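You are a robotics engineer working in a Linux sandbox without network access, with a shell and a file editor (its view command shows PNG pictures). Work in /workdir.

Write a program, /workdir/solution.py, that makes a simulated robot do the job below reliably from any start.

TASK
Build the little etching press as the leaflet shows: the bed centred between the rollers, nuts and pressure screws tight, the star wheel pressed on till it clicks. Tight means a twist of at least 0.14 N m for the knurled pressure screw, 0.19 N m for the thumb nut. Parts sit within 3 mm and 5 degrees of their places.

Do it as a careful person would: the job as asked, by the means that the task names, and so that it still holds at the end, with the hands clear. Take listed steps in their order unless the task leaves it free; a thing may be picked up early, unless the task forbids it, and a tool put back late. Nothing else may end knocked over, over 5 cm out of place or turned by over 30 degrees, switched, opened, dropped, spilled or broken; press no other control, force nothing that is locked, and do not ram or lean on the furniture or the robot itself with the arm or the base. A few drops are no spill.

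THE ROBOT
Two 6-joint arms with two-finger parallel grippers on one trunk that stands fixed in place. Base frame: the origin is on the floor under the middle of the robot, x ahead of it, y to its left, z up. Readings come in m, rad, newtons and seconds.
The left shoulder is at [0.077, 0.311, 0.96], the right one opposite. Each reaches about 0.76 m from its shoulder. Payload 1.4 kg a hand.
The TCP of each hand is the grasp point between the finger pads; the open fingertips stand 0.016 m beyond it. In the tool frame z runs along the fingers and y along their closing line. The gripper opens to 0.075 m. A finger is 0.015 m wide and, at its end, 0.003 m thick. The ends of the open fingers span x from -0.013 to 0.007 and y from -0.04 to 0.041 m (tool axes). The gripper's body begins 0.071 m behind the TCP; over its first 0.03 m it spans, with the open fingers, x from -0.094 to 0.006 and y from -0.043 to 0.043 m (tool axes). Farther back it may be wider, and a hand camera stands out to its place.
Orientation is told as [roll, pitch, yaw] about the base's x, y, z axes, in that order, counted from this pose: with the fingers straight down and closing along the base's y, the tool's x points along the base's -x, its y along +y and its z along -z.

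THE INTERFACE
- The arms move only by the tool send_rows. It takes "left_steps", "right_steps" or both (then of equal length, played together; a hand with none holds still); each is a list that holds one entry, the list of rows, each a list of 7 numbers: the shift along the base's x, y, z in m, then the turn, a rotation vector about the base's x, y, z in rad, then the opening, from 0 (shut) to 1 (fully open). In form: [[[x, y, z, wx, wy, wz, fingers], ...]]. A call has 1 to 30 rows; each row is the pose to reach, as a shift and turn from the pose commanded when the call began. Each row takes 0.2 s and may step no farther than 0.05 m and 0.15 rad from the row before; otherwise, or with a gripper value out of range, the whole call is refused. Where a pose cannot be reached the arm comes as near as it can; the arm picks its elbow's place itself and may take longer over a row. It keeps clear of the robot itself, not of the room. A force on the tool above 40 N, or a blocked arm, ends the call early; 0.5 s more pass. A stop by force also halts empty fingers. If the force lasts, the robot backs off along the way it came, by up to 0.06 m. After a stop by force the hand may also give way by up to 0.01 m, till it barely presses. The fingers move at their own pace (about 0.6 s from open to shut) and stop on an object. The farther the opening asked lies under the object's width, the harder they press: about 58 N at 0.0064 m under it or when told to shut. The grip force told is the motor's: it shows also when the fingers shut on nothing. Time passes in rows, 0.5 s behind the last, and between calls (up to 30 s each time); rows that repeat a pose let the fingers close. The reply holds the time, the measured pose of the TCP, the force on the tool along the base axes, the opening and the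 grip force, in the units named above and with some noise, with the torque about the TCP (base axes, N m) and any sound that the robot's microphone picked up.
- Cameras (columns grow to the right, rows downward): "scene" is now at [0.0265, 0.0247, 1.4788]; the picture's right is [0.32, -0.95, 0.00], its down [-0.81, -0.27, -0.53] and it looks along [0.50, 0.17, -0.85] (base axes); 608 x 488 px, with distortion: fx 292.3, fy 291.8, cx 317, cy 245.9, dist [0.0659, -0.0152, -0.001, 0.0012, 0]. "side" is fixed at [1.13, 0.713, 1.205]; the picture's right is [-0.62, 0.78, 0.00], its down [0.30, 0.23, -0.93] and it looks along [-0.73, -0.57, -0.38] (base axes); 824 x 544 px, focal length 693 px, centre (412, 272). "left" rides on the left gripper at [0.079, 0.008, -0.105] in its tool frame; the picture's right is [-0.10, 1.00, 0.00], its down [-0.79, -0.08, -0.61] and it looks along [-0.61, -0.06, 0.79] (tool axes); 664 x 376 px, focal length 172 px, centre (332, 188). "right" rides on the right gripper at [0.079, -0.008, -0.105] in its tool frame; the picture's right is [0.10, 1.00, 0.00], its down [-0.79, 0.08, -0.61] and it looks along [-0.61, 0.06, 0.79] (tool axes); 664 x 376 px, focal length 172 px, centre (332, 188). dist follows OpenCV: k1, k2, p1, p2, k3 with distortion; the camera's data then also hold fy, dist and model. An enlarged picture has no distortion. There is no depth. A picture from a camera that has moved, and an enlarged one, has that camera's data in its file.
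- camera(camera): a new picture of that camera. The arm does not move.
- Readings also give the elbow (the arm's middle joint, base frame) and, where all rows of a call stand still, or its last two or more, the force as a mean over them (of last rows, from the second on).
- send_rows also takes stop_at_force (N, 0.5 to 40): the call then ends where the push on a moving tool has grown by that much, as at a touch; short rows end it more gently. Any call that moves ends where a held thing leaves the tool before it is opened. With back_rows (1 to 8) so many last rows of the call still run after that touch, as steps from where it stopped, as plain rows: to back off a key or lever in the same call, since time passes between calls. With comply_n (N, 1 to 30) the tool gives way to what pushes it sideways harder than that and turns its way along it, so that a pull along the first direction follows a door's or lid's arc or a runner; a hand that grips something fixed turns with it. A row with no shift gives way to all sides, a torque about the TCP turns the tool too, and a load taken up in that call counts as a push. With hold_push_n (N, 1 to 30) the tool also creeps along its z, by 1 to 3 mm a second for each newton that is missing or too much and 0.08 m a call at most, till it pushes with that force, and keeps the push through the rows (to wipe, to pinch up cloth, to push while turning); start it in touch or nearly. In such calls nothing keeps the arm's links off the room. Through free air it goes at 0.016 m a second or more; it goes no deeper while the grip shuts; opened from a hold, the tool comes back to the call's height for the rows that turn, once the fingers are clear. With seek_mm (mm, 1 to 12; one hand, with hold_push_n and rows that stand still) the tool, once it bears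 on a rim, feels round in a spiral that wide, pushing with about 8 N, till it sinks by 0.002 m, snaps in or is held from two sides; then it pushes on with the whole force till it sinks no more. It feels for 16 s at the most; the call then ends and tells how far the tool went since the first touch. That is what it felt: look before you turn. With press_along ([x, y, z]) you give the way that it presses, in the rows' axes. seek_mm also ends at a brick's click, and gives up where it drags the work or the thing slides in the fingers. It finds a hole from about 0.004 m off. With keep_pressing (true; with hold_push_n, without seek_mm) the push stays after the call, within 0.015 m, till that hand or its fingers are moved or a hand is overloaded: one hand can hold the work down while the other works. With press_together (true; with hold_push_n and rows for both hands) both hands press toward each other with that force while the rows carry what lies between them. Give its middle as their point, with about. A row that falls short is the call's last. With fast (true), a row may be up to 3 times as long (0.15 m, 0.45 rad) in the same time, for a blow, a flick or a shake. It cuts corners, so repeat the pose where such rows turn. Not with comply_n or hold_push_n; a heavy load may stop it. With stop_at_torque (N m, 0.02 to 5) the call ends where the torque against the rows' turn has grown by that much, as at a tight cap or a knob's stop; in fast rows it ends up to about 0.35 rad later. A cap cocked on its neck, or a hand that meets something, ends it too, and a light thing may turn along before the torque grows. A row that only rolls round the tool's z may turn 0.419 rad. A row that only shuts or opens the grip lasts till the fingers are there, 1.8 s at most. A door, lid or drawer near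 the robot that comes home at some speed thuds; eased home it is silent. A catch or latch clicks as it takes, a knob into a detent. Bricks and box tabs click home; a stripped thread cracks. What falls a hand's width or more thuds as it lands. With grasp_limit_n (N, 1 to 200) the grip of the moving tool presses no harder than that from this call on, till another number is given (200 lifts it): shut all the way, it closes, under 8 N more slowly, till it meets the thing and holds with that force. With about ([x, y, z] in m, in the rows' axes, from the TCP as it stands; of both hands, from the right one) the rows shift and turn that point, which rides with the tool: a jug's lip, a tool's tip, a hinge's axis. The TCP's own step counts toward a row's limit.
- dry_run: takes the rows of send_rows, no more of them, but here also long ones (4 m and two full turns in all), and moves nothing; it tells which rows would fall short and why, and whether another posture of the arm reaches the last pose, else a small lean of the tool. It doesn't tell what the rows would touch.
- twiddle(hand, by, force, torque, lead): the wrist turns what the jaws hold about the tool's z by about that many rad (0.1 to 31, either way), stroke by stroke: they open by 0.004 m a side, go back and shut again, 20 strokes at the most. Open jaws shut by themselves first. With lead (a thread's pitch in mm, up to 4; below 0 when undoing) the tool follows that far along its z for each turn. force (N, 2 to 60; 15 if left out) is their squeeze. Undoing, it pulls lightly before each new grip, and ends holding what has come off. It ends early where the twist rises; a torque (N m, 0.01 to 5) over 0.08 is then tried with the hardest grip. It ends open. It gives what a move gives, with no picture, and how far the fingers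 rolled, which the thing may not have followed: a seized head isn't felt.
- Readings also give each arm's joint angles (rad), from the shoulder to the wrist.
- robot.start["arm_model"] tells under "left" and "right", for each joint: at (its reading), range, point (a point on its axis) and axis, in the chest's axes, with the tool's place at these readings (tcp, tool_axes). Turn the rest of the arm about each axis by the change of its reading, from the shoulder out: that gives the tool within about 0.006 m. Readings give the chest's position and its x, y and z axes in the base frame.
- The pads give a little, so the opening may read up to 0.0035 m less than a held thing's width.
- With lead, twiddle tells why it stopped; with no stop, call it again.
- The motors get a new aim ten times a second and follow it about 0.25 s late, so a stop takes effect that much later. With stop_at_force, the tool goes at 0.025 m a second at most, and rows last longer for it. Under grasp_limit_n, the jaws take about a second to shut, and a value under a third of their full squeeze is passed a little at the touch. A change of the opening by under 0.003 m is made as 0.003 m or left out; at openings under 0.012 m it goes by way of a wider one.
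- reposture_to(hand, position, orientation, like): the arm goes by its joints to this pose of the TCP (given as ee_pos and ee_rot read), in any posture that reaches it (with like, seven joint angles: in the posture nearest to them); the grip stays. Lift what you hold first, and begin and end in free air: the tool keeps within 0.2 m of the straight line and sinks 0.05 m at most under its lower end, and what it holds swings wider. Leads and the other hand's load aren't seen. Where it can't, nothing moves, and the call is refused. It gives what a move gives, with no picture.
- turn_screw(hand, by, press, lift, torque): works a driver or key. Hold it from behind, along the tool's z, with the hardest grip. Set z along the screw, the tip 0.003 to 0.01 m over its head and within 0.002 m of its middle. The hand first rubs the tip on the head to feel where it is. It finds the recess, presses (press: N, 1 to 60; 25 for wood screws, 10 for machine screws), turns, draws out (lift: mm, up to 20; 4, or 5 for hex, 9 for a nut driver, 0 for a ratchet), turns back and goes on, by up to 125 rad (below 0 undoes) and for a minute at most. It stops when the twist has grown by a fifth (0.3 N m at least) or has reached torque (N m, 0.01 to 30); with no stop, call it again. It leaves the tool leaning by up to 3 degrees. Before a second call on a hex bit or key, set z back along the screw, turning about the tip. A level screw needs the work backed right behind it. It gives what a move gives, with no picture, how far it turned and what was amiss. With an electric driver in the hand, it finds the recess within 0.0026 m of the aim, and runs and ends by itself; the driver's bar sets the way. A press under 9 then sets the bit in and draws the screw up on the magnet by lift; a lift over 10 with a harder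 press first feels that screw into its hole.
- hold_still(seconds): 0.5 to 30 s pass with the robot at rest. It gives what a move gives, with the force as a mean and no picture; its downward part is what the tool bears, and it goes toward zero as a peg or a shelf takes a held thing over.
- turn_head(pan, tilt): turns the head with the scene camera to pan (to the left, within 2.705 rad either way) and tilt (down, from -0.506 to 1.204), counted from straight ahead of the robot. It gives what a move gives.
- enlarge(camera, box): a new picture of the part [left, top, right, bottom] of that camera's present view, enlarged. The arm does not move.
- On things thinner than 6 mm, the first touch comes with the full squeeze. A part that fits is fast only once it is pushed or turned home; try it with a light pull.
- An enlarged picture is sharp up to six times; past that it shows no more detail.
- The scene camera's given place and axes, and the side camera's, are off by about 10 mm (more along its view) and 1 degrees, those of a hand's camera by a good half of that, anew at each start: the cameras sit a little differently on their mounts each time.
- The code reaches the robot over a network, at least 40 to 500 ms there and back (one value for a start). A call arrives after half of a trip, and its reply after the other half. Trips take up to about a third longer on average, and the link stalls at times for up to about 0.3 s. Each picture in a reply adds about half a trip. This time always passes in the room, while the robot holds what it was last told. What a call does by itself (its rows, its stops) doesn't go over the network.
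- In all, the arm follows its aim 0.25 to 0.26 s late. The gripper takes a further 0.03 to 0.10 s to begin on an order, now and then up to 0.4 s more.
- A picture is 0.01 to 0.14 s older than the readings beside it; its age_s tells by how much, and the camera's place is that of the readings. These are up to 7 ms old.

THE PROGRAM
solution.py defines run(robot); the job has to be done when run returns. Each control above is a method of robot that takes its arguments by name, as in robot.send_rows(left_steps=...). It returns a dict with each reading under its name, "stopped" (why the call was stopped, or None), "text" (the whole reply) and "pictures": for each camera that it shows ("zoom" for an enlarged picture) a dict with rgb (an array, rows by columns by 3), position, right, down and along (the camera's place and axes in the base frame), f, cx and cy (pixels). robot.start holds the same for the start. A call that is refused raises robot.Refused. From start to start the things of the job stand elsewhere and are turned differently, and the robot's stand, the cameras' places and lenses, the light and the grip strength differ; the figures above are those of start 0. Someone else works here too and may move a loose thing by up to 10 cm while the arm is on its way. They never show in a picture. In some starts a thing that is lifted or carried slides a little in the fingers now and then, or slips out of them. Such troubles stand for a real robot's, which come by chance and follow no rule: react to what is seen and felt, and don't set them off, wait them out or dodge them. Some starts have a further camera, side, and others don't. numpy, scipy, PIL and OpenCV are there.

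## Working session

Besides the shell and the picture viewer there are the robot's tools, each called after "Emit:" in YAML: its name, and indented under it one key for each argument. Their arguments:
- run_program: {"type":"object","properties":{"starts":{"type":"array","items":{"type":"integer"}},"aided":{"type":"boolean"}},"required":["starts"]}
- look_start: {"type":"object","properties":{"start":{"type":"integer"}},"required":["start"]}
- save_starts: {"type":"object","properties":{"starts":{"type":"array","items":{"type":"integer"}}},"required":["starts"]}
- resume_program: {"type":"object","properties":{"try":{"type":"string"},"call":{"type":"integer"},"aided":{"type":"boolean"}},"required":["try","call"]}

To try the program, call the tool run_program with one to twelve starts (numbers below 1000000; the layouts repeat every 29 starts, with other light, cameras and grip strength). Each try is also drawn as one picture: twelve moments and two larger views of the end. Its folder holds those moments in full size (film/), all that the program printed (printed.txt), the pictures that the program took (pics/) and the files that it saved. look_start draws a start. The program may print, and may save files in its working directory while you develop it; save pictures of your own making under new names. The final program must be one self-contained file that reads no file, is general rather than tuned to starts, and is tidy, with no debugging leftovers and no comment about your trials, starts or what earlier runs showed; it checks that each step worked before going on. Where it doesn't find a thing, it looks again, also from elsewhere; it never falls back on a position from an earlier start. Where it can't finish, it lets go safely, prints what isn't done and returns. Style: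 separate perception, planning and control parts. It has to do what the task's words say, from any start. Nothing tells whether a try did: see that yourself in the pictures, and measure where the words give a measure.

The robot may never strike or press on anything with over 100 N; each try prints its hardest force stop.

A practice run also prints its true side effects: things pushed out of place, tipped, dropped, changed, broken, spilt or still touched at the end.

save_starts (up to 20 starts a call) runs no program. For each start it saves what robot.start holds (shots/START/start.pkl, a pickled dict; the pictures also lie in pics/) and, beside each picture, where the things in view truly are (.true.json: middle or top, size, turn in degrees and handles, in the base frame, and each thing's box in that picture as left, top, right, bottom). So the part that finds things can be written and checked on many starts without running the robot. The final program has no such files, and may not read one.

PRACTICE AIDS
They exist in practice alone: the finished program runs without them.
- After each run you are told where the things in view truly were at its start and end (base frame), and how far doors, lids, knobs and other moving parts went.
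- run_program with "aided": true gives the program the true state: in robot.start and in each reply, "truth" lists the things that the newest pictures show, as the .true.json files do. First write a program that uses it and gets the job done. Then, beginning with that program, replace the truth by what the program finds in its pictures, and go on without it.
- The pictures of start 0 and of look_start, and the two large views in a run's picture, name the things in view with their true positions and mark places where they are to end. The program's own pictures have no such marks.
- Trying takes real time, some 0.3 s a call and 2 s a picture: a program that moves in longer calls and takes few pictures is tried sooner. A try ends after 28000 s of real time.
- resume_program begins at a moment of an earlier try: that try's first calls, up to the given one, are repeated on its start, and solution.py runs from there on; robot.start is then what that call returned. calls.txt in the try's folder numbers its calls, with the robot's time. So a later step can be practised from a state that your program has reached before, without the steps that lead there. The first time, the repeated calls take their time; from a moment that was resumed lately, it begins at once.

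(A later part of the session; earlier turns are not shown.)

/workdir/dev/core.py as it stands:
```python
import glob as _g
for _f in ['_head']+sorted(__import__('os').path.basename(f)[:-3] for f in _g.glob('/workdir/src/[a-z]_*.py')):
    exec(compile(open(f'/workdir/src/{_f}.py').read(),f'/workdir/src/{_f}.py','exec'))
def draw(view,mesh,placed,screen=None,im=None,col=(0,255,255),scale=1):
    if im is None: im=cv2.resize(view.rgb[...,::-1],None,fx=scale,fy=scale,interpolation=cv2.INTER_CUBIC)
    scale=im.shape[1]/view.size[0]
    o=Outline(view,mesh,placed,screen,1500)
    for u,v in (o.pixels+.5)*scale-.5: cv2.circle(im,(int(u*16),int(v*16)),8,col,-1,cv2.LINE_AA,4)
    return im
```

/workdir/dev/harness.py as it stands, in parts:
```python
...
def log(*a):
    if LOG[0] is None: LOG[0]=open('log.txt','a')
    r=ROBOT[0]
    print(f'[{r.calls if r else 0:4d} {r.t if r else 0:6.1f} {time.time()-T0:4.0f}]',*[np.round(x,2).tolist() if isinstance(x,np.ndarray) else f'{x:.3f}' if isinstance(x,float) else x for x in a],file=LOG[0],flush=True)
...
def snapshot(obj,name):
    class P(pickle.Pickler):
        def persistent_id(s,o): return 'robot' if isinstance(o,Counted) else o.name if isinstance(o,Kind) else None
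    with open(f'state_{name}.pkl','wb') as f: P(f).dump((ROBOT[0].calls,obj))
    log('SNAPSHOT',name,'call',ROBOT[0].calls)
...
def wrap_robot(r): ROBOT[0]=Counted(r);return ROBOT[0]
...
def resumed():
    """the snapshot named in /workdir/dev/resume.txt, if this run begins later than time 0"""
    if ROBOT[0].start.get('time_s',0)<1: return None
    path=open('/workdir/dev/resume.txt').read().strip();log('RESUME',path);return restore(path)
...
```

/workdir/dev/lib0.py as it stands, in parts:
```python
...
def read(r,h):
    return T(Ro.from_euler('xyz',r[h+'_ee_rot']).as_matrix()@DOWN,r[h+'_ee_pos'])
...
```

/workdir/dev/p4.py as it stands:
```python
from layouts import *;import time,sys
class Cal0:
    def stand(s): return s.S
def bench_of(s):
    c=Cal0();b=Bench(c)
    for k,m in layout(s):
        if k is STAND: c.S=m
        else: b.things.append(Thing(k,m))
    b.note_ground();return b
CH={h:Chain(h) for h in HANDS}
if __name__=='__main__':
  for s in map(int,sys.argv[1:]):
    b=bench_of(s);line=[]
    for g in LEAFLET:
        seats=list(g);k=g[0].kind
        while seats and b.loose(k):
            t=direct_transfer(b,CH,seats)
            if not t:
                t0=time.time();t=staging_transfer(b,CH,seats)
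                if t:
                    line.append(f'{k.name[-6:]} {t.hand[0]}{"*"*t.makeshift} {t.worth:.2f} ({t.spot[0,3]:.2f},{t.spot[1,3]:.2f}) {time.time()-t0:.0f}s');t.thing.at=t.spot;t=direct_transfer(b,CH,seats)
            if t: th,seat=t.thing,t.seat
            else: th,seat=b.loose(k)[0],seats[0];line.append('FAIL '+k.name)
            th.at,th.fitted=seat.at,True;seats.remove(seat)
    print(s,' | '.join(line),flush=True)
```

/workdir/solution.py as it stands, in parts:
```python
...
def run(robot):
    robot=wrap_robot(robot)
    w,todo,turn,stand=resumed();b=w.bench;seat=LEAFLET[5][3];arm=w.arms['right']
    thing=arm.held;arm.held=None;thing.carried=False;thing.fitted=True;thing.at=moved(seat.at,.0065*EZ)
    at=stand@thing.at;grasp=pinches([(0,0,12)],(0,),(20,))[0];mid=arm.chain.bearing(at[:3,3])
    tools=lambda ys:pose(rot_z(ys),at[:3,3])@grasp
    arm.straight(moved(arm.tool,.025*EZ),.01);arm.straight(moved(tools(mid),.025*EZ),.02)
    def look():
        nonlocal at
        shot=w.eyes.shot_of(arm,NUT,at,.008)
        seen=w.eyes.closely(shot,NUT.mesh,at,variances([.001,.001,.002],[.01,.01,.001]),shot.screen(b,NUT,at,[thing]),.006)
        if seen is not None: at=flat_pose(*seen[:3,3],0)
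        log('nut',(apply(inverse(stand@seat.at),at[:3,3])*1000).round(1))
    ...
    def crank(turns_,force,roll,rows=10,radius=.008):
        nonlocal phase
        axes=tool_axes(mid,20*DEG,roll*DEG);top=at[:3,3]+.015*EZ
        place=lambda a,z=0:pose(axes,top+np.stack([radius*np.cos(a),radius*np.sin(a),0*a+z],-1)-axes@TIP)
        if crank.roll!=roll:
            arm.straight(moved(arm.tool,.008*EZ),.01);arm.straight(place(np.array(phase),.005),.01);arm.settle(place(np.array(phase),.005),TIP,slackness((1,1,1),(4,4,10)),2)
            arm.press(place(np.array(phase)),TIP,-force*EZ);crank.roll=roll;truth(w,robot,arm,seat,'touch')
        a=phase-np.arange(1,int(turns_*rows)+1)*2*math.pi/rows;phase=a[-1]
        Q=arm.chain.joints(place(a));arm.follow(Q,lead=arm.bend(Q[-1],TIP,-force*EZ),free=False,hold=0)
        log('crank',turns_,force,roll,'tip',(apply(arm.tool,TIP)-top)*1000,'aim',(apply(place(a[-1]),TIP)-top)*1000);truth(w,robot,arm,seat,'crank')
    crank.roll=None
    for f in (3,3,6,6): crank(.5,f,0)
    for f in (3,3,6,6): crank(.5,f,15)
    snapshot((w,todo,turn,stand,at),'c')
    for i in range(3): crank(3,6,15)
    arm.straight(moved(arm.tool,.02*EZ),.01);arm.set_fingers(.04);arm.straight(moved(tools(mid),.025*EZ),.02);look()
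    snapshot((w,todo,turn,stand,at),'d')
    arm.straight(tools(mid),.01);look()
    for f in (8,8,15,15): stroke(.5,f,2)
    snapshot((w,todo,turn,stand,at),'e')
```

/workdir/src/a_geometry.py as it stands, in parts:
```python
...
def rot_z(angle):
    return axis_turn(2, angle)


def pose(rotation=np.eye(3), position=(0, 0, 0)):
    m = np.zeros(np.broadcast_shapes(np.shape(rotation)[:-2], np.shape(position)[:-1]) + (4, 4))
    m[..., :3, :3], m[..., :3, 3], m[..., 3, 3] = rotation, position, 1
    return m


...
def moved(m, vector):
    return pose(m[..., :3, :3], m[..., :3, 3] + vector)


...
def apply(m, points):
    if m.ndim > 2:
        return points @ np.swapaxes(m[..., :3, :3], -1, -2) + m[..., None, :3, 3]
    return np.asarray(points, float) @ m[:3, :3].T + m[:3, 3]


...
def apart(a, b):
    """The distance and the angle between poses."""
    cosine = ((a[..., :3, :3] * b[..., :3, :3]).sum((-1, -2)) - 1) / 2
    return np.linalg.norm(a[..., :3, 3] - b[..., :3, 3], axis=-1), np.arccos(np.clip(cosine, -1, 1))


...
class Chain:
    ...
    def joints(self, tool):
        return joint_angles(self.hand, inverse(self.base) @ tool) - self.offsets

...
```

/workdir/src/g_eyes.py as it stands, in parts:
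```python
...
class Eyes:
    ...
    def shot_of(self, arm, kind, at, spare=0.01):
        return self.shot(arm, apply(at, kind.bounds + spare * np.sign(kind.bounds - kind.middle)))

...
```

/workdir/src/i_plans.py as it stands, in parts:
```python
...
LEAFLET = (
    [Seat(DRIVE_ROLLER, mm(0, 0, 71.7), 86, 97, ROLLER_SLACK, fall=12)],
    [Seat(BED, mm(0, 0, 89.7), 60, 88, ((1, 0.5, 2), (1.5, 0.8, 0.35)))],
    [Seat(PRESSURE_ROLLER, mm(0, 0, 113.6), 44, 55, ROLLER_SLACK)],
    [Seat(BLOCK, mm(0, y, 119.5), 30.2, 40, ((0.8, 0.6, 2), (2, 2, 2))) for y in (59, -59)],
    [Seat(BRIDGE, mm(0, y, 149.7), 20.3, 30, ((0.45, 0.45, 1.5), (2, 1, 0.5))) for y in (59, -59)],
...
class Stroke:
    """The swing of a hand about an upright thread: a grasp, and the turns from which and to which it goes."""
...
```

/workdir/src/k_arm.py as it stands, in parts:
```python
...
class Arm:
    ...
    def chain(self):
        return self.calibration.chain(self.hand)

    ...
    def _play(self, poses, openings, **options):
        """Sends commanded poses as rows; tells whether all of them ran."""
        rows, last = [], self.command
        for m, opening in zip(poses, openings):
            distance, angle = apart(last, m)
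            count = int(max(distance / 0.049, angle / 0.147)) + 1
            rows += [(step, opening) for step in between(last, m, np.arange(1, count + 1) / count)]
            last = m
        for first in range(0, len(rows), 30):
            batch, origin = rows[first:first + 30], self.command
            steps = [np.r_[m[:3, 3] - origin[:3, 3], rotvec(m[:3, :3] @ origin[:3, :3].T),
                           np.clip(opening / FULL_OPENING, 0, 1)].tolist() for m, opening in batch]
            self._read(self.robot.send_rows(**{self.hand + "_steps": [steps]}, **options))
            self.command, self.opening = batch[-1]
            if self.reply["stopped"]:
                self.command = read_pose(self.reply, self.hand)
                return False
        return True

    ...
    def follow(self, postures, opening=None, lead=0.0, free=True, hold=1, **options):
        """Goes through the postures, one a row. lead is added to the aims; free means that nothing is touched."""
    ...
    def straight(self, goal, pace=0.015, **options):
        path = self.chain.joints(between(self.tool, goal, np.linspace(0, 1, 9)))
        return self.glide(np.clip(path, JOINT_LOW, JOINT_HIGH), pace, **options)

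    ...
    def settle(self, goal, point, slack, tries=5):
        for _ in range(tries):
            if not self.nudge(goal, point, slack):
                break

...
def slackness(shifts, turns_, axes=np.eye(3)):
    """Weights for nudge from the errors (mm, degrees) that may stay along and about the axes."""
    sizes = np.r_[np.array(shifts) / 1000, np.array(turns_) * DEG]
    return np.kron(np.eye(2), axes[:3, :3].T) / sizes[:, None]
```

```bash
cd /workdir; cut -c1-220 runs/023_start17/log.txt | grep -v close
```

```text
[   0  566.3    0] RESUME /workdir/runs/021_start17/state_open.pkl
[ 432  574.3    7] nut [-2.4, 1.1, 10.7]
[ 434  577.3    9] nut [-2.5, 2.6, 12.0]
[ 439  585.3   18] TRUTH shut 15 [([0.533, -0.073, 0.915], -156.0, 0)] F [-0.2, -0.5, -0.6] M [-0.01, -0.03, -0.01] w 0.025 16.400
[ 440  589.3   26]   lag [5.38, -57.9, 116.88, -56.05, -6.89, -15.69] pinch [-9.85, -1.27, -3.36]
[ 441  589.3   27] TRUTH stroke [([0.533, -0.073, 0.915], 124.0, 0)] F [-2.3, 0.0, 11.2] M [-0.03, -0.02, 0.08] w 0.025 15.900
[ 447  598.1   37] TRUTH shut 15 [([0.533, -0.073, 0.915], 123.0, 0)] F [1.4, -0.2, 4.0] M [-0.04, 0.03, 0.01] w 0.025 14.700
[ 448  602.2   44]   lag [1.84, -40.84, 136.02, -84.44, -4.81, -10.98] pinch [-5.86, -1.55, -16.14]
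[ 449  602.2   45] TRUTH stroke [([0.533, -0.073, 0.915], 47.0, 0)] F [-0.2, 0.6, 10.9] M [-0.02, -0.05, 0.03] w 0.025 16.700
[ 452  609.6   50] nut [-2.4, 0.9, 10.4]
[ 459  618.9   64] TRUTH touch [([0.533, -0.073, 0.915], 25.0, 0)] F [-4.4, -4.2, 3.6] M [0.11, -0.19, 0.05] w 0.000 41.900
[ 460  620.8   66] crank 0.500 3 0 tip [-35.16, -15.54, -20.95] aim [-8.0, 0.0, 0.0]
[ 461  620.8   67] TRUTH crank [([0.533, -0.073, 0.915], 25.0, 0)] F [-5.3, -2.7, -0.7] M [0.06, -0.04, 0.05] w 0.000 42.400
[ 462  622.7   70] crank 0.500 3 0 tip [-36.65, -18.72, -21.41] aim [8.0, 0.0, 0.0]
[ 463  622.7   70] TRUTH crank [([0.533, -0.073, 0.915], 25.0, 0)] F [-3.1, -0.4, 8.8] M [0.04, -0.23, -0.03] w 0.000 41.800
[ 464  624.6   73] crank 0.500 6 0 tip [-34.54, -15.43, -21.95] aim [-8.0, 0.0, 0.0]
[ 465  624.6   73] TRUTH crank [([0.533, -0.073, 0.915], 25.0, 0)] F [-7.0, -3.5, 2.0] M [0.07, -0.12, 0.0] w 0.000 42.500
[ 466  626.5   76] crank 0.500 6 0 tip [-32.84, -20.16, -22.07] aim [8.0, 0.0, 0.0]
[ 467  626.5   77] TRUTH crank [([0.533, -0.073, 0.915], 25.0, 0)] F [-4.0, -2.7, 6.7] M [0.08, -0.21, -0.02] w 0.000 42.700
[ 473  635.8   90] TRUTH touch [([0.533, -0.073, 0.915], 23.0, 0)] F [-5.0, -3.0, 6.2] M [0.15, -0.28, -0.07] w 0.000 42.300
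[ 474  637.6   93] crank 0.500 3 15 tip [-40.0, -18.74, -30.75] aim [-8.0, 0.0, 0.0]
[ 475  637.6   94] TRUTH crank [([0.533, -0.073, 0.915], 25.0, 0)] F [-3.3, -2.5, 4.5] M [0.08, -0.2, 0.05] w 0.000 42.400
[ 476  639.5   96] crank 0.500 3 15 tip [-45.13, -19.48, -33.74] aim [8.0, 0.0, 0.0]
[ 477  639.5   97] TRUTH crank [([0.533, -0.073, 0.915], 24.0, 0)] F [-4.6, -4.0, 12.2] M [0.2, -0.47, -0.06] w 0.000 42.200
[ 478  641.3  100] crank 0.500 6 15 tip [-40.91, -21.38, -33.54] aim [-8.0, 0.0, 0.0]
[ 479  641.3  100] TRUTH crank [([0.533, -0.073, 0.915], 29.0, 0)] F [-3.1, -3.9, 6.3] M [0.2, -0.22, 0.01] w 0.000 42.700
[ 480  643.2  103] crank 0.500 6 15 tip [-47.04, -23.36, -38.13] aim [8.0, 0.0, 0.0]
[ 481  643.2  103] TRUTH crank [([0.533, -0.073, 0.915], 29.0, 0)] F [-5.8, -3.4, 13.8] M [0.27, -0.48, -0.08] w 0.000 42.100
[ 481  643.2  103] SNAPSHOT c call 481
[ 483  651.4  118] crank 3 6 15 tip [-33.07, -32.82, -68.87] aim [8.0, 0.0, 0.0]
[ 484  651.4  119] TRUTH crank [([0.533, -0.073, 0.915], 91.0, 0)] F [0.2, -2.5, 5.5] M [0.24, -0.13, -0.12] w 0.000 42.300
[ 486  654.6  126] crank 3 6 15 tip [-11.42, -22.75, -50.02] aim [8.0, 0.0, 0.0]
[ 487  654.6  126] TRUTH crank [([0.533, -0.073, 0.915], 91.0, 0)] F [-1.5, -1.7, 0.9] M [0.04, -0.02, -0.08] w 0.000 41.900
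[ 489  663.0  139] crank 3 6 15 tip [17.11, -2.57, -18.37] aim [8.0, -0.0, 0.0]
[ 490  663.0  140] TRUTH crank [([0.533, -0.073, 0.915], 90.0, 0)] F [-1.5, 0.9, 4.3] M [0.06, -0.03, -0.02] w 0.000 42.300
[ 494  671.2  148] nut [-3.9, 2.8, 8.7]
[ 494  671.2  148] SNAPSHOT d call 494
[ 496  673.5  151] nut [1.1, 2.6, 6.5]
[ 501  682.4  158] TRUTH shut 8 [([0.533, -0.073, 0.915], 91.0, 0)] F [3.4, 1.1, 1.0] M [0.0, -0.04, -0.01] w 0.000 34.800
[ 502  684.5  160]   lag [-18.78, 28.41, 15.37, -103.0, -162.75, -357.28] pinch [19.91, 11.96, -13.62]
[ 503  684.5  161] TRUTH stroke [([0.533, -0.073, 0.915], 91.0, 0)] F [5.3, 3.3, 1.9] M [0.02, 0.04, 0.05] w 0.000 34.300
[ 504  685.8  163]   lag [-20.41, -12.44, 126.36, -199.1, -259.16, -686.17] pinch [17.44, 13.15, -22.18]
[ 505  685.8  164] TRUTH stroke [([0.533, -0.073, 0.915], 91.0, 0)] F [9.3, 5.2, 9.6] M [-0.1, 0.16, -0.03] w 0.000 34.600
[ 511  694.1  178] TRUTH shut 8 [([0.533, -0.073, 0.915], 92.0, 0)] F [0.4, 5.1, 0.1] M [-0.05, -0.02, 0.12] w 0.025 0.900
[ 512  697.0  184] STOP stopped in row 5 (right hand): the held thing left the tool; the commanded pose is now the measured one
[ 512  697.0  184]   lag [-23.23, 2.74, 88.42, -149.31, -231.03, -365.03] pinch [16.02, 20.04, -17.97]
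[ 513  697.0  185] TRUTH stroke [([0.533, -0.073, 0.915], 105.0, 0)] F [-0.1, 0.2, -0.2] M [0.02, -0.02, -0.01] w 0.000 2.200
[ 514  699.4  189]   lag [-0.31, -13.12, 120.33, -180.02, 6.23, 21.76] pinch [20.6, 10.05, -20.29]
[ 515  699.4  190] TRUTH stroke [([0.533, -0.073, 0.915], 108.0, 0)] F [6.5, 1.4, 5.4] M [0.1, 0.36, 0.15] w 0.000 2.200
[ 521  708.6  208] TRUTH shut 15 [([0.533, -0.073, 0.915], 113.0, 0)] F [-3.9, 0.9, 0.0] M [-0.07, -0.08, 0.06] w 0.023 13.100
[ 522  710.9  213]   lag [7.34, 23.62, 40.23, 89.54, 11.26, 11.65] pinch [-28.23, -11.68, -24.42]
[ 523  710.9  214] TRUTH stroke [([0.533, -0.073, 0.915], 91.0, 0)] F [-4.9, -2.6, -9.3] M [-0.04, 0.17, 0.05] w 0.023 10.900
[ 524  713.3  219]   lag [14.35, -29.81, 185.87, -6.66, -13.75, 19.68] pinch [-32.02, -5.0, -34.43]
[ 525  713.3  220] TRUTH stroke [([0.533, -0.073, 0.915], 73.0, 0)] F [-2.1, 1.8, 6.0] M [0.05, -0.12, 0.07] w 0.022 15.100
[ 531  722.0  235] TRUTH shut 15 [([0.533, -0.073, 0.915], 91.0, 0)] F [-1.1, -0.4, 3.1] M [0.0, -0.2, 0.02] w 0.021 14.800
[ 532  724.1  239]   lag [9.43, 57.85, 12.93, 139.57, 8.85, 8.77] pinch [-37.84, -15.13, -34.16]
[ 533  724.1  240] TRUTH stroke [([0.533, -0.073, 0.915], 66.0, 0)] F [-2.9, -0.7, -4.4] M [0.01, 0.11, 0.08] w 0.021 15.100
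[ 534  726.2  245]   lag [15.97, -25.71, 174.98, 24.13, -27.75, -12.28] pinch [-38.92, -6.42, -33.66]
[ 535  726.2  246] TRUTH stroke [([0.533, -0.073, 0.915], 54.0, 0)] F [-1.5, 1.2, 7.8] M [0.03, -0.15, 0.25] w 0.022 16.400
[ 536  727.5  247] SNAPSHOT e call 536
```

```bash
cd /workdir; sed -i 's/(0,),(20,))\[0\]/(0,),(45,))[0]/; s/tool_axes(mid,20\*DEG/tool_axes(mid,45*DEG/' solution.py; sed -i 's/    for i in range(3): crank(3,6,15)/    for i in range(2): crank(3,6,15)/; s/for f in (8,8,15,15): stroke/for f in (10,15,15): stroke/' solution.py; grep -n "45" solution.py
```

```text
12:    at=stand@thing.at;grasp=pinches([(0,0,12)],(0,),(45,))[0];mid=arm.chain.bearing(at[:3,3])
35:        axes=tool_axes(mid,45*DEG,roll*DEG);top=at[:3,3]+.015*EZ
```

Emit:
resume_program:
  try: "021_start17"
  call: 429
  aided: true

```text
start 17: the program ran to its end; ended at 689 s after 87 calls; force stops 0; side effects: none; picture: runs/024_start17/film.png
truly, at the start (base frame, m): press stand middle [0.584, -0.02, 0.825], turned -97.0 degrees; long drive roller middle [0.49, 0.316, 0.765], turned 9.0 degrees; short pressure roller middle [0.566, 0.326, 0.765], turned 169.0 degrees; press bed middle [0.527, 0.159, 0.751], turned -94.0 degrees; bearing block middle [0.423, -0.099, 0.754], turned 33.0 degrees; bridge middle [0.735, 0.446, 0.748], turned 25.0 degrees; bearing block middle [0.489, -0.197, 0.754], turned 125.0 degrees; bridge middle [0.786, 0.306, 0.748], turned 77.0 degrees; knurled pressure screw middle [0.696, -0.372, 0.768], turned -96.0 degrees; thumb nut middle [0.462, -0.327, 0.747], turned -117.0 degrees; thumb nut middle [0.513, -0.299, 0.747], turned -98.0 degrees; knurled pressure screw middle [0.689, -0.431, 0.768], turned -96.0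 degrees; thumb nut middle [0.561, -0.423, 0.747], turned -96.0 degrees; thumb nut middle [0.414, -0.354, 0.747], turned -103.0 degrees; star wheel middle [0.664, -0.239, 0.754], turned -39.0 degrees; roller cradle middle [0.528, 0.327, 0.747], turned -91.0 degrees
truly, at the end (base frame, m): press stand middle [0.584, -0.02, 0.825], turned -97.0 degrees; long drive roller middle [0.582, -0.033, 0.812], turned -7.0 degrees; short pressure roller middle [0.584, -0.019, 0.854], turned 173.0 degrees; press bed middle [0.582, -0.021, 0.841], turned -97.0 degrees; bearing block middle [0.576, -0.079, 0.874], turned 83.0 degrees; bridge middle [0.591, 0.039, 0.898], turned -98.0 degrees; bearing block middle [0.591, 0.039, 0.874], turned 83.0 degrees; bridge middle [0.577, -0.078, 0.898], turned 82.0 degrees; knurled pressure screw middle [0.696, -0.372, 0.768], turned -96.0 degrees; thumb nut middle [0.533, -0.073, 0.914], turned -140.0 degrees; thumb nut middle [0.513, -0.299, 0.747], turned -98.0 degrees; knurled pressure screw middle [0.689, -0.431, 0.768], turned -96.0 degrees; thumb nut middle [0.561, -0.423, 0.747], turned -96.0 degrees; thumb nut middle [0.414, -0.354, 0.747], turned -103.0 degrees; star wheel middle [0.664, -0.239, 0.754], turned -39.0 degrees; leaflet middle [0.875, 0.018, 0.873], turned -92.0 degrees
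```

```bash
cd /workdir; cut -c1-220 runs/024_start17/log.txt | grep -v close
```

```text
[   0  566.3    0] RESUME /workdir/runs/021_start17/state_open.pkl
[ 432  573.7    7] nut [3.7, 0.2, 5.4]
[ 434  576.0    9] nut [2.6, -0.8, 5.6]
[ 439  583.3   16] TRUTH shut 15 [([0.533, -0.073, 0.915], -154.0, 0)] F [0.8, -0.2, 0.4] M [0.01, 0.05, 0.0] w 0.025 16.600
[ 440  586.7   22]   lag [3.79, -3.37, -6.29, 14.51, -4.47, -15.35] pinch [-2.48, 1.08, 2.19]
[ 441  586.7   22] TRUTH stroke [([0.533, -0.073, 0.915], 125.0, 0)] F [-4.0, -2.1, 0.4] M [-0.04, 0.09, 0.04] w 0.025 15.700
[ 447  594.9   29] TRUTH shut 15 [([0.533, -0.073, 0.915], 125.0, 0)] F [0.4, 0.5, 0.1] M [0.01, 0.03, -0.01] w 0.025 14.500
[ 448  598.4   34]   lag [3.51, -4.96, 5.04, 2.69, -6.75, -19.52] pinch [-2.81, 0.97, 0.1]
[ 449  598.4   35] TRUTH stroke [([0.533, -0.073, 0.915], 46.0, 0)] F [-1.8, -2.3, 0.6] M [-0.13, 0.06, 0.05] w 0.025 13.200
[ 452  605.5   40] nut [3.3, 0.0, 5.3]
[ 459  614.3   46] TRUTH touch [([0.533, -0.073, 0.915], 46.0, 0)] F [-0.9, 0.0, 6.7] M [0.01, 0.02, -0.05] w 0.000 40.500
[ 460  616.3   49] crank 0.500 3 0 tip [-6.18, -0.12, -0.04] aim [-8.0, 0.0, 0.0]
[ 461  616.3   50] TRUTH crank [([0.533, -0.073, 0.915], 46.0, 0)] F [-1.1, -0.1, 0.9] M [0.03, -0.02, 0.04] w 0.000 40.600
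[ 462  618.1   52] crank 0.500 3 0 tip [-3.08, -1.89, -0.57] aim [8.0, 0.0, 0.0]
[ 463  618.1   53] TRUTH crank [([0.533, -0.073, 0.915], 46.0, 0)] F [-0.8, 0.2, 4.7] M [-0.01, 0.04, -0.02] w 0.000 40.500
[ 464  620.2   56] crank 0.500 6 0 tip [-5.43, 0.14, -1.74] aim [-8.0, 0.0, 0.0]
[ 465  620.2   57] TRUTH crank [([0.533, -0.073, 0.915], 46.0, 0)] F [-0.3, -0.6, 4.8] M [0.07, -0.08, 0.0] w 0.000 39.700
[ 466  622.0   60] crank 0.500 6 0 tip [-3.41, -2.23, -1.3] aim [8.0, 0.0, 0.0]
[ 467  622.0   60] TRUTH crank [([0.533, -0.073, 0.915], 46.0, 0)] F [-0.9, -0.7, 7.7] M [0.03, -0.02, -0.06] w 0.000 40.000
[ 473  631.0   68] TRUTH touch [([0.533, -0.073, 0.915], 46.0, 0)] F [1.7, 0.2, 2.9] M [-0.03, 0.0, 0.02] w 0.000 40.500
[ 474  632.9   71] crank 0.500 3 15 tip [-4.81, -14.09, -11.74] aim [-8.0, 0.0, 0.0]
[ 475  632.9   71] TRUTH crank [([0.533, -0.073, 0.915], 12.0, 0)] F [4.4, -1.3, 2.1] M [0.04, -0.11, -0.04] w 0.000 40.400
[ 476  634.7   74] crank 0.500 3 15 tip [0.53, -12.51, -17.94] aim [8.0, 0.0, 0.0]
[ 477  634.7   75] TRUTH crank [([0.533, -0.073, 0.915], 21.0, 0)] F [-1.0, -1.4, 0.0] M [0.0, 0.03, -0.03] w 0.000 40.000
[ 478  636.6   77] crank 0.500 6 15 tip [-30.06, -11.77, -39.27] aim [-8.0, 0.0, 0.0]
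[ 479  636.6   78] TRUTH crank [([0.533, -0.073, 0.915], 14.0, 0)] F [2.3, 0.6, -0.5] M [0.0, 0.0, 0.0] w 0.000 40.300
[ 480  638.4   80] crank 0.500 6 15 tip [-26.47, -10.11, -30.92] aim [8.0, 0.0, 0.0]
[ 481  638.4   80] TRUTH crank [([0.533, -0.073, 0.915], 14.0, 0)] F [-6.8, -2.6, 4.6] M [0.03, -0.18, -0.04] w 0.000 40.200
[ 481  638.4   80] SNAPSHOT c call 481
[ 482  645.3   87] crank 3 6 15 tip [-28.05, -10.41, -40.14] aim [8.0, 0.0, 0.0]
[ 483  645.3   88] TRUTH crank [([0.533, -0.073, 0.915], 16.0, 0)] F [-5.1, -0.6, 0.8] M [0.01, -0.18, -0.01] w 0.000 40.600
[ 484  652.1   94] crank 3 6 15 tip [-28.53, -10.5, -41.36] aim [8.0, 0.0, 0.0]
[ 485  652.1   95] TRUTH crank [([0.533, -0.073, 0.915], 27.0, 0)] F [-6.1, -1.6, 2.1] M [0.06, -0.15, 0.03] w 0.000 40.000
[ 489  658.1  100] nut [2.3, 2.4, 5.3]
[ 489  658.1  100] SNAPSHOT d call 489
[ 491  660.2  102] nut [1.5, 2.4, 4.7]
[ 495  665.9  106] TRUTH shut 10 [([0.533, -0.073, 0.915], 27.0, 0)] F [-1.2, 0.6, -0.5] M [0.0, -0.03, -0.02] w 0.025 14.700
[ 496  667.8  109]   lag [-1.06, -5.44, 8.27, -8.21, -5.12, -16.79] pinch [-0.14, -0.55, 0.76]
[ 497  667.8  109] TRUTH stroke [([0.533, -0.073, 0.915], -3.0, 0)] F [2.5, 1.4, -0.8] M [-0.12, 0.06, 0.03] w 0.025 14.100
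[ 498  669.6  113]   lag [-1.55, -2.51, 3.27, -1.89, -2.48, -21.15] pinch [-0.12, -1.49, 0.22]
[ 499  669.6  113] TRUTH stroke [([0.533, -0.073, 0.915], -27.0, 0)] F [-1.8, -2.3, 1.0] M [-0.08, 0.01, 0.07] w 0.025 14.200
[ 503  674.9  118] TRUTH shut 15 [([0.533, -0.073, 0.915], -27.0, 0)] F [-1.0, 0.5, 0.0] M [0.0, 0.01, -0.03] w 0.025 15.600
[ 504  676.9  121]   lag [-1.7, -3.63, 7.31, -10.85, -4.19, -13.57] pinch [0.68, -0.54, 0.59]
[ 505  676.9  122] TRUTH stroke [([0.533, -0.073, 0.915], -59.0, 0)] F [3.4, 2.1, -0.4] M [-0.09, 0.07, 0.06] w 0.025 14.500
[ 506  678.8  125]   lag [-3.64, -2.96, 6.93, -8.81, -4.41, -17.97] pinch [0.7, -1.77, -0.12]
[ 507  678.8  125] TRUTH stroke [([0.533, -0.073, 0.915], -84.0, 0)] F [-1.0, -2.0, -0.3] M [-0.13, -0.01, 0.08] w 0.025 13.500
[ 511  684.1  130] TRUTH shut 15 [([0.533, -0.073, 0.915], -85.0, 0)] F [-1.2, 0.0, -0.3] M [0.01, -0.03, -0.05] w 0.025 15.200
[ 512  686.1  134]   lag [-2.29, -1.39, 5.53, -12.83, -7.21, -21.94] pinch [1.45, -0.34, 0.39]
[ 513  686.1  134] TRUTH stroke [([0.533, -0.073, 0.914], -116.0, 0)] F [3.2, 1.6, -1.1] M [-0.13, -0.07, 0.03] w 0.025 14.000
[ 514  688.0  138]   lag [-2.71, -3.6, 11.99, -18.77, -0.19, -22.46] pinch [1.39, -1.79, -0.27]
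[ 515  688.0  139] TRUTH stroke [([0.533, -0.073, 0.914], -140.0, 0)] F [-1.1, -1.3, 0.6] M [-0.14, -0.02, 0.05] w 0.025 13.800
[ 516  689.2  140] SNAPSHOT e call 516
```

```bash
cd /workdir/dev; cat p5.py; timeout 500 python p5.py 2>&1 | tail -32
```

```text
from p4 import *
for s in range(29):
    b=bench_of(s);b.things=[]
    for g in LEAFLET[:7]:
        for seat in g: t=Thing(seat.kind,seat.at);t.fitted=True;b.things.append(t)
    line=[]
    for g in LEAFLET[5:7]:
        for seat in g:
            t=[t for t in b.things if t.at is seat.at][0];keep=b.things
            if seat.kind is NUT: b.things=[u for u in keep if u.kind is not SCREW]
            o=[]
            for h in HANDS:
                k=Stroke(b,CH[h],t,moved(b.stand@seat.at,seat.entry*EZ),seat.entry,seat.kind.grasps)
                o.append('%3.0f/%2.0f'%((k.begin-k.end)/DEG,math.acos(-k.grasp[2,2])/DEG) if k.worth else '   -  ')
            b.things=keep;line.append(' '.join(o))
    print('%2d'%s,' | '.join(line))
 0 230/ 0  30/45 | 190/10 120/45 | 240/ 0 110/50 | 230/ 0 150/25 | 220/ 5  65/50 | 160/25 120/50
 1  90/50  10/50 |  70/45  75/50 | 230/ 5 100/50 | 150/45 150/45 | 130/45  60/50 |  95/50 100/50
 2  95/50  20/50 | 110/45  65/50 | 230/ 5 110/50 | 150/30 150/50 | 150/40  60/50 | 100/45 100/50
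 3  90/50    -   |  70/45  80/50 | 150/25  40/50 | 150/50 120/50 | 110/50    -   | 100/50  90/50
 4  90/45  80/45 | 110/45  85/50 | 240/ 0 135/50 | 150/25 200/10 | 150/30  80/50 | 110/45 130/45
 5  95/45    -   | 110/45  30/50 | 230/ 5    -   | 160/30 100/50 | 140/45    -   | 110/45  60/50
 6  95/45 100/45 | 130/40 150/35 | 230/ 0 140/40 | 190/10 230/ 5 | 150/20  90/45 | 130/45 150/40
 7  90/50    -   |  90/45  70/50 | 230/ 5  90/50 | 145/50 140/50 | 130/45  50/50 |  95/50  90/50
 8  80/50 100/45 |  60/45  90/50 | 160/20 150/45 | 130/50 230/ 5 | 120/45  90/45 |  75/50 140/45
 9  75/50    -   |  50/45  30/50 | 150/30  60/50 | 120/45 110/45 | 110/50    -   |  90/50  70/50
10 230/ 5 120/45 | 150/30 190/10 | 240/ 0 150/35 | 240/ 0 230/ 0 | 220/ 5 110/45 | 150/35 160/30
11  95/45    -   | 130/45 120/50 | 240/ 0  90/50 | 230/ 5 150/40 | 150/35  45/50 | 130/45 110/50
12  90/50    -   |  30/50  75/50 | 150/30 100/50 | 120/50 140/50 | 110/50  50/50 |  80/50  90/50
13  80/50    -   |  50/50    -   | 140/45    -   | 130/50  60/50 |  90/50    -   |  90/50    -  
14 130/45  90/45 |  70/45  85/50 | 180/10 150/50 | 125/50 200/10 | 130/45  95/50 |  70/50 130/50
15 180/10  50/45 | 150/40 130/45 | 230/ 0 110/45 | 230/ 5 160/15 | 230/ 5  55/50 | 150/45 130/50
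16  85/50  10/50 |  60/45  75/50 | 170/15 100/50 | 140/45 150/50 | 120/45  50/50 |  90/50 100/50
17  60/50  10/50 |    -    75/50 | 130/50 100/50 | 100/50 140/40 |  90/50  50/50 |  50/50 100/50
18  95/45    -   |  85/45  30/50 | 230/ 5  10/50 | 160/25 110/50 | 140/40    -   | 110/45  60/50
19  90/45    -   | 110/45  90/50 | 230/ 5  80/50 | 160/40 140/50 | 140/40  40/50 | 110/45  90/50
20 230/ 0  10/50 | 230/ 5 120/45 | 240/ 0 100/50 | 230/ 0 150/30 | 220/ 5  55/50 | 230/ 5 120/50
21  75/50  10/50 |  45/45  75/50 | 160/20 100/50 | 130/50 140/45 | 120/50  50/50 |  80/50  90/50
22  95/45  15/50 | 120/45  80/50 | 230/ 0 100/50 | 160/20 150/45 | 150/30  60/50 | 120/45 100/50
23  95/45    -   | 120/45  70/50 | 240/ 0  60/50 | 160/15 120/45 | 150/45    -   | 120/45  90/50
24 180/10 110/45 | 140/40 160/30 | 230/ 0 150/45 | 230/ 5 240/ 0 | 230/ 5 100/45 | 140/45 150/30
25  75/50    -   |  40/50  65/50 | 150/35  80/50 | 130/50 130/45 | 100/50  20/50 |  90/50 100/50
26  90/50    -   |  35/50  50/50 | 150/45  40/50 | 120/45 110/50 | 100/50    -   |  80/50  70/50
27  95/45    -   |  90/45  30/50 | 240/ 0    -   | 230/ 5  90/50 | 150/40    -   | 140/40  50/50
28 230/ 0  10/50 | 190/10 120/50 | 240/ 0 100/50 | 230/ 0 150/35 | 220/ 5  55/50 | 160/20 110/50
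```

```bash
cd /workdir; python - <<'E'
import re
s=open('src/k_arm.py').read()
s=s.replace("""        rows, last = [], self.command
        for m, opening in zip(poses, openings):
            distance, angle = apart(last, m)
            count = int(max(distance / 0.049, angle / 0.147)) + 1
""","""        rows, last = [], self.command
        for m, opening in zip(poses, openings):
            distance, angle = apart(last, m)
            count = int(max(distance / 0.049, angle / 0.147) / (3 if options.get("fast") else 1)) + 1
""")
open('src/k_arm.py','w').write(s)
s=open('src/i_plans.py').read()
s+='''
    def tools(self, at, yaws):
        return pose(rot_z(yaws), at[:3, 3]) @ self.grasp


def swing(begin, end, step):
    """Angles from begin to end, no more than step apart, easing in and out."""
    count = int(abs(end - begin) / step) + 2
    speeds = np.minimum(np.minimum(np.arange(1, count + 1), np.arange(count, 0, -1)) / 2, 1)
    return begin + (end - begin) * np.cumsum(speeds) / speeds.sum()
'''
open('src/i_plans.py','w').write(s)
E
cat > solution.py <<'E'
import sys; sys.path.insert(0,'/workdir/dev')
from harness import *
def truth(w,robot,arm,seat,tag):
    at=w.bench.stand@seat.at;shot=w.eyes.shot_of(arm,seat.kind,moved(at,.004*EZ),.012)
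    T=[t for t in (robot.truth or []) if seat.kind.name in t['name'] and t['centre'][2]>.85]
    log('TRUTH',tag,[(t['centre'],t['yaw'],t['tilt']) for t in T],'F',arm.force,'M',arm.moment,'w %.4f'%arm.width,arm.reply[arm.hand+'_grasp_force'])
    return shot
def run(robot):
    robot=wrap_robot(robot)
    w,todo,turn,stand=resumed();b=w.bench;seat=LEAFLET[5][3];arm=w.arms['right']
    thing=arm.held;arm.held=None;thing.carried=False;thing.fitted=True;thing.at=moved(seat.at,.0065*EZ)
    at=stand@thing.at;k=Stroke(b,arm.chain,thing,at,.0065,NUT.grasps);log('stroke',k.begin/DEG,k.end/DEG,math.acos(-k.grasp[2,2])/DEG)
    k.begin-=.17;k.end+=.17
    arm.straight(moved(arm.tool,.025*EZ),.01);arm.straight(moved(k.tools(at,k.end),.025*EZ),.02);arm.straight(k.tools(at,k.end),.01)
    arm.settle(k.tools(at,k.end),PINCH,slackness((1,1,1),(2,2,10)),2)
    def cycle(step,grip,**o):
        back=arm.chain.joints(k.tools(at,swing(k.end,k.begin,.36)));forth=arm.chain.joints(k.tools(at,swing(k.begin,k.end,step)))
        Q=[arm.q]+list(back)+[back[-1]]*2+list(forth)
        arm.follow(Q,[.040]*(len(back)+2)+[grip]*(len(forth)+2),free=False,fast=True,**o)
        log('  rows',len(Q)+1,'lag',((arm.q-Q[-1])*1000).round(),'pinch',((apply(arm.tool,PINCH)-apply(k.tools(at,k.end),PINCH))*1000).round(1))
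    z0=at[2,3]-.0065
    for i in range(22):
        cycle(.36 if i<16 else .2,.0235);truth(w,robot,arm,seat,i)
        at[2,3]=max(z0,at[2,3]-.001*(k.begin-k.end)/2/math.pi)
        if i in (14,21): snapshot((w,todo,turn,stand,at,k),i)
    k.end=k.begin-1.4;k.begin-=.6
    for f in (10,15,15,20,20,30,30,45,58):
        cycle(.1,0.,grasp_limit_n=f);truth(w,robot,arm,seat,'limit %d'%f)
    log(arm.reply['text'])
E
```

```text
(no output)
```

Emit:
resume_program:
  try: "021_start17"
  call: 429
  aided: true

```text
start 17: the program ran to its end; ended at 730 s after 67 calls; force stops 0; side effects: mp nut0 is still touched; picture: runs/025_start17/film.png
truly, at the start (base frame, m): press stand middle [0.584, -0.02, 0.825], turned -97.0 degrees; long drive roller middle [0.49, 0.316, 0.765], turned 9.0 degrees; short pressure roller middle [0.566, 0.326, 0.765], turned 169.0 degrees; press bed middle [0.527, 0.159, 0.751], turned -94.0 degrees; bearing block middle [0.423, -0.099, 0.754], turned 33.0 degrees; bridge middle [0.735, 0.446, 0.748], turned 25.0 degrees; bearing block middle [0.489, -0.197, 0.754], turned 125.0 degrees; bridge middle [0.786, 0.306, 0.748], turned 77.0 degrees; knurled pressure screw middle [0.696, -0.372, 0.768], turned -96.0 degrees; thumb nut middle [0.462, -0.327, 0.747], turned -117.0 degrees; thumb nut middle [0.513, -0.299, 0.747], turned -98.0 degrees; knurled pressure screw middle [0.689, -0.431, 0.768], turned -96.0 degrees; thumb nut middle [0.561, -0.423, 0.747], turned -96.0 degrees; thumb nut middle [0.414, -0.354, 0.747], turned -103.0 degrees; star wheel middle [0.664, -0.239, 0.754], turned -39.0 degrees; roller cradle middle [0.528, 0.327, 0.747], turned -91.0 degrees
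truly, at the end (base frame, m): press stand middle [0.584, -0.02, 0.825], turned -97.0 degrees; long drive roller middle [0.582, -0.033, 0.812], turned -7.0 degrees; short pressure roller middle [0.584, -0.019, 0.854], turned 173.0 degrees; press bed middle [0.581, -0.021, 0.841], turned -97.0 degrees; bearing block middle [0.576, -0.079, 0.874], turned 83.0 degrees; bridge middle [0.591, 0.039, 0.898], turned -98.0 degrees; bearing block middle [0.591, 0.039, 0.874], turned 83.0 degrees; bridge middle [0.576, -0.079, 0.898], turned 83.0 degrees; knurled pressure screw middle [0.696, -0.372, 0.768], turned -96.0 degrees; thumb nut middle [0.533, -0.073, 0.909], turned -131.0 degrees; thumb nut middle [0.513, -0.299, 0.747], turned -98.0 degrees; knurled pressure screw middle [0.689, -0.431, 0.768], turned -96.0 degrees; thumb nut middle [0.561, -0.423, 0.747], turned -96.0 degrees; thumb nut middle [0.414, -0.354, 0.747], turned -103.0 degrees; star wheel middle [0.664, -0.239, 0.754], turned -39.0 degrees; leaflet middle [0.875, 0.018, 0.873], turned -92.0 degrees
```

```bash
cd /workdir; cut -c1-220 runs/025_start17/log.txt | grep -v close
```

```text
[   0  566.3    0] RESUME /workdir/runs/021_start17/state_open.pkl
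[ 429  566.3    0] stroke 96.306 -43.694 45.000
[ 435  579.3   13]   rows 18 lag [-7.0, 2.0, 0.0, -21.0, 12.0, -24.0] pinch [5.6, -3.6, 1.3]
[ 436  579.3   14] TRUTH 0 [([0.533, -0.073, 0.915], 103.0, 0)] F [-2.1, -3.8, -0.7] M [0.0, 0.02, 0.05] w 0.0247 7.100
[ 437  583.9   22]   rows 18 lag [-2.0, -5.0, 6.0, -18.0, 13.0, -24.0] pinch [3.3, -2.1, 3.1]
[ 438  583.9   23] TRUTH 1 [([0.533, -0.073, 0.915], 12.0, 0)] F [-1.6, -2.1, 0.8] M [-0.03, 0.03, 0.07] w 0.0247 5.600
[ 439  588.6   31]   rows 18 lag [-4.0, -3.0, 5.0, -16.0, 8.0, -22.0] pinch [3.2, -2.3, 1.5]
[ 440  588.6   32] TRUTH 2 [([0.533, -0.073, 0.915], -79.0, 0)] F [-1.2, -2.9, -0.3] M [-0.02, 0.04, 0.02] w 0.0247 5.300
[ 441  593.2   39]   rows 18 lag [-4.0, -4.0, 7.0, -18.0, 5.0, -25.0] pinch [2.8, -1.9, 1.1]
[ 442  593.2   40] TRUTH 3 [([0.533, -0.073, 0.914], -169.0, 0)] F [-1.8, -3.1, 0.1] M [-0.02, 0.04, 0.03] w 0.0247 5.900
[ 443  597.9   48]   rows 18 lag [-5.0, -2.0, 6.0, -24.0, 17.0, -28.0] pinch [5.1, -3.4, 1.9]
[ 444  597.9   49] TRUTH 4 [([0.533, -0.073, 0.914], 102.0, 0)] F [-1.0, -3.2, -0.1] M [-0.04, 0.04, 0.05] w 0.0247 6.900
[ 445  602.5   57]   rows 18 lag [-4.0, 4.0, -9.0, -6.0, 7.0, -23.0] pinch [3.5, -2.2, 1.8]
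[ 446  602.5   58] TRUTH 5 [([0.533, -0.073, 0.914], 11.0, 0)] F [-2.7, -4.1, 0.5] M [0.02, 0.03, 0.06] w 0.0247 5.700
[ 447  606.1   63] STOP stopped in row 12 (right hand): the held thing left the tool; the commanded pose is now the measured one
[ 447  606.1   63]   rows 18 lag [-299.0, -26.0, 47.0, -88.0, -1426.0, -2070.0] pinch [2.1, 10.7, 3.3]
[ 448  606.1   64] TRUTH 6 [([0.533, -0.073, 0.914], 24.0, 0)] F [-2.2, 1.8, -1.3] M [-0.04, 0.1, -0.05] w 0.0218 46.300
[ 449  610.6   71] STOP stopped in row 15 (right hand): the held thing left the tool; the commanded pose is now the measured one
[ 449  610.6   71]   rows 18 lag [-319.0, -2.0, 15.0, -34.0, -1509.0, -2195.0] pinch [0.3, 10.6, 4.3]
[ 450  610.6   71] TRUTH 7 [([0.533, -0.073, 0.914], -29.0, 0)] F [-2.7, -0.1, -0.7] M [-0.06, -0.04, -0.04] w 0.0226 8.200
[ 451  616.1   80]   rows 18 lag [-8.0, -8.0, 16.0, -36.0, 12.0, -28.0] pinch [6.0, -4.0, 2.1]
[ 452  616.1   80] TRUTH 8 [([0.533, -0.073, 0.913], -168.0, 0)] F [-1.8, -2.8, -0.6] M [-0.08, 0.05, 0.08] w 0.0245 7.300
[ 453  621.2   88] STOP stopped in row 18 (right hand): the held thing left the tool; the commanded pose is now the measured one
[ 453  621.2   88]   rows 18 lag [-14.0, -8.0, 18.0, -43.0, 19.0, -11.0] pinch [8.9, -6.3, 2.4]
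[ 454  621.2   89] TRUTH 9 [([0.533, -0.073, 0.913], 115.0, 0)] F [0.1, -2.7, -1.3] M [-0.01, 0.0, 0.03] w 0.0223 48.500
[ 455  626.1   97]   rows 18 lag [-1.0, -10.0, 24.0, -27.0, -4.0, -26.0] pinch [0.4, -0.4, -1.3]
[ 456  626.1   98] TRUTH 10 [([0.533, -0.073, 0.913], 12.0, 0)] F [-1.8, -1.8, -0.4] M [-0.04, 0.09, 0.04] w 0.0247 6.800
[ 457  630.7  106]   rows 18 lag [-10.0, 0.0, 7.0, -35.0, 24.0, -21.0] pinch [8.5, -5.5, 1.8]
[ 458  630.7  108] TRUTH 11 [([0.533, -0.073, 0.913], -80.0, 0)] F [0.6, -4.0, -0.4] M [-0.03, -0.01, 0.02] w 0.0247 4.700
[ 459  635.9  116]   rows 18 lag [-4.0, 7.0, -12.0, 0.0, 11.0, -7.0] pinch [3.5, -2.7, 1.0]
[ 460  635.9  117] TRUTH 12 [([0.533, -0.073, 0.912], 161.0, 0)] F [0.7, -0.2, -0.2] M [0.03, 0.02, 0.03] w 0.0245 5.500
[ 461  641.1  125]   rows 18 lag [-9.0, 1.0, 7.0, -31.0, 35.0, -3.0] pinch [8.6, -6.3, 2.1]
[ 462  641.1  126] TRUTH 13 [([0.533, -0.073, 0.912], 72.0, 0)] F [0.5, -3.4, -0.2] M [-0.03, 0.01, 0.01] w 0.0241 4.400
[ 463  645.7  133]   rows 18 lag [-4.0, 3.0, 3.0, -18.0, 17.0, -17.0] pinch [4.2, -2.9, 0.1]
[ 464  645.7  134] TRUTH 14 [([0.533, -0.073, 0.912], -30.0, 0)] F [-1.6, -3.4, 0.7] M [-0.01, 0.05, 0.07] w 0.0252 9.600
[ 464  645.7  134] SNAPSHOT 14 call 464
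[ 465  650.9  142] STOP stopped in row 18 (right hand): the held thing left the tool; the commanded pose is now the measured one
[ 465  650.9  142]   rows 18 lag [-12.0, 1.0, -4.0, -21.0, 34.0, -2.0] pinch [9.6, -7.5, 5.0]
[ 466  650.9  143] TRUTH 15 [([0.533, -0.073, 0.911], -110.0, 0)] F [0.5, 0.0, 1.0] M [-0.06, 0.02, 0.0] w 0.0233 0.800
[ 467  656.7  154]   rows 23 lag [-10.0, 11.0, -16.0, -12.0, 23.0, -18.0] pinch [8.1, -5.3, 2.3]
[ 468  656.7  155] TRUTH 16 [([0.533, -0.073, 0.911], 157.0, 0)] F [-0.7, -3.5, 0.0] M [-0.03, 0.02, 0.06] w 0.0245 6.000
[ 469  660.8  163] STOP stopped in row 13 (right hand): the held thing left the tool; the commanded pose is now the measured one
[ 469  660.8  163]   rows 23 lag [-260.0, -229.0, 435.0, -535.0, -1231.0, -1727.0] pinch [5.1, 10.3, 3.7]
[ 470  660.8  164] TRUTH 17 [([0.533, -0.073, 0.911], 159.0, 0)] F [-2.5, -0.4, 1.0] M [-0.07, -0.08, -0.07] w 0.0218 45.100
[ 471  667.0  176]   rows 23 lag [-7.0, -25.0, 50.0, -64.0, 6.0, -32.0] pinch [4.8, -3.0, 1.3]
[ 472  667.0  177] TRUTH 18 [([0.533, -0.073, 0.911], 14.0, 0)] F [-1.0, -2.3, -0.3] M [-0.06, 0.04, 0.07] w 0.0247 6.500
[ 473  672.7  188]   rows 23 lag [-8.0, -19.0, 45.0, -68.0, 23.0, -32.0] pinch [7.4, -5.1, 1.6]
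[ 474  672.7  189] TRUTH 19 [([0.533, -0.073, 0.911], -84.0, 0)] F [-0.5, -3.6, 0.2] M [-0.06, 0.04, 0.07] w 0.0245 6.900
[ 475  678.3  201]   rows 23 lag [-5.0, -16.0, 35.0, -48.0, 6.0, -32.0] pinch [3.7, -2.6, 0.7]
[ 476  678.3  202] TRUTH 20 [([0.533, -0.073, 0.91], 162.0, 0)] F [-1.7, -3.0, 0.4] M [-0.05, 0.09, 0.01] w 0.0247 6.100
[ 477  684.0  212]   rows 23 lag [-9.0, -27.0, 55.0, -76.0, 20.0, -32.0] pinch [7.4, -5.2, 2.8]
[ 478  684.0  213] TRUTH 21 [([0.533, -0.073, 0.91], 65.0, 0)] F [-1.3, -2.8, 0.2] M [-0.04, 0.04, 0.03] w 0.0245 6.500
[ 478  684.0  213] SNAPSHOT 21 call 478
[ 479  689.4  222]   rows 17 lag [0.0, -9.0, 24.0, -32.0, -9.0, -24.0] pinch [-0.2, 0.7, -0.5]
[ 480  689.4  222] TRUTH limit 10 [([0.533, -0.073, 0.91], 35.0, 0)] F [-1.7, -1.2, -0.2] M [-0.14, 0.0, 0.1] w 0.0248 13.700
[ 481  694.7  231]   rows 17 lag [-1.0, -6.0, 26.0, -41.0, -9.0, -21.0] pinch [1.3, 0.9, -1.3]
[ 482  694.7  232] TRUTH limit 15 [([0.533, -0.073, 0.91], -9.0, 0)] F [-0.4, -1.2, 0.9] M [-0.15, -0.03, 0.04] w 0.0245 14.900
[ 483  699.9  241]   rows 17 lag [-1.0, -4.0, 14.0, -20.0, -11.0, -23.0] pinch [-0.1, 0.7, -0.9]
[ 484  699.9  241] TRUTH limit 15 [([0.533, -0.073, 0.91], -55.0, 0)] F [-1.1, -0.9, -0.7] M [-0.12, 0.0, 0.07] w 0.0248 13.500
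[ 485  705.2  249]   rows 17 lag [-1.0, -5.0, 16.0, -27.0, -12.0, -26.0] pinch [0.7, 1.0, -0.4]
[ 486  705.2  250] TRUTH limit 20 [([0.533, -0.073, 0.909], -99.0, 0)] F [-1.5, -1.2, -0.3] M [-0.09, -0.03, 0.12] w 0.0241 16.400
[ 487  710.4  257]   rows 17 lag [-4.0, -4.0, 12.0, -21.0, -22.0, -34.0] pinch [0.7, 0.9, -0.4]
[ 488  710.4  258] TRUTH limit 20 [([0.533, -0.073, 0.909], -111.0, 0)] F [-1.6, -1.7, -0.9] M [-0.03, -0.02, 0.2] w 0.0247 18.600
[ 489  715.3  266]   rows 17 lag [-4.0, -6.0, 21.0, -31.0, -24.0, -42.0] pinch [0.3, 0.6, -1.3]
[ 490  715.3  267] TRUTH limit 30 [([0.533, -0.073, 0.909], -119.0, 0)] F [-0.9, -2.4, 0.3] M [-0.02, 0.01, 0.33] w 0.0245 29.400
[ 491  720.3  276]   rows 17 lag [-3.0, -7.0, 18.0, -25.0, -24.0, -41.0] pinch [-0.1, 0.8, -0.5]
[ 492  720.3  276] TRUTH limit 30 [([0.533, -0.073, 0.909], -119.0, 0)] F [-1.3, -2.0, -0.4] M [0.03, 0.04, 0.33] w 0.0245 28.500
[ 493  725.4  285]   rows 17 lag [-6.0, -4.0, 15.0, -24.0, -31.0, -41.0] pinch [0.6, 0.7, -1.2]
[ 494  725.4  286] TRUTH limit 45 [([0.533, -0.073, 0.909], -129.0, 0)] F [-0.6, -2.3, -0.1] M [0.08, 0.08, 0.45] w 0.0240 39.000
[ 495  729.8  293]   rows 17 lag [-3.0, -3.0, 13.0, -27.0, -20.0, -36.0] pinch [1.5, 1.1, -0.4]
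[ 496  729.8  294] TRUTH limit 58 [([0.533, -0.073, 0.909], -131.0, 0)] F [-1.3, -2.0, -0.1] M [-0.04, 0.01, 0.27] w 0.0240 57.500
[ 496  729.8  294] time_s: 729.8
left_ee_pos: [0.2228, 0.5249, 1.0368]
left_ee_rot: [0.017, -0.311, 0.913]
left_contact_force: [0.7, 0.6, -0.5]
left_moment: [-0.02, 0.0, 0.0]
left_gripper_width: 0.0301
left_grasp_force: 0.0
left_joint angles: [-0.934, -0.075, 0.0, 1.663, 1.243, 1.581, -0.019]
left_elbow: [0.0601, 0.3, 1.2229]
right_ee_pos: [0.5342, -0.0755, 0.9137]
right_ee_rot: [-0.084, -0.758, 0.255]
right_contact_force: [-1.3, -2.0, -0.1]
right_moment: [-0.04, 0.01, 0.27]
right_gripper_width: 0.024
right_grasp_force: 57.5
right_joint angles: [0.506, 0.538, 0.0, 1.543, 0.335, 1.826, 0.188]
right_elbow: [0.196, -0.225, 1.1872]
right joints allow a turn about the tool's z of: [1.745, -2.269]
chest position: [0.0, 0.0001, 0.9601]
chest axes: [[1.0, 0.0, 0.0], [0.0, 1.0, 0.0], [0.0, 0.0, 1.0]]
head pan, tilt: [0.101, 1.002]
```

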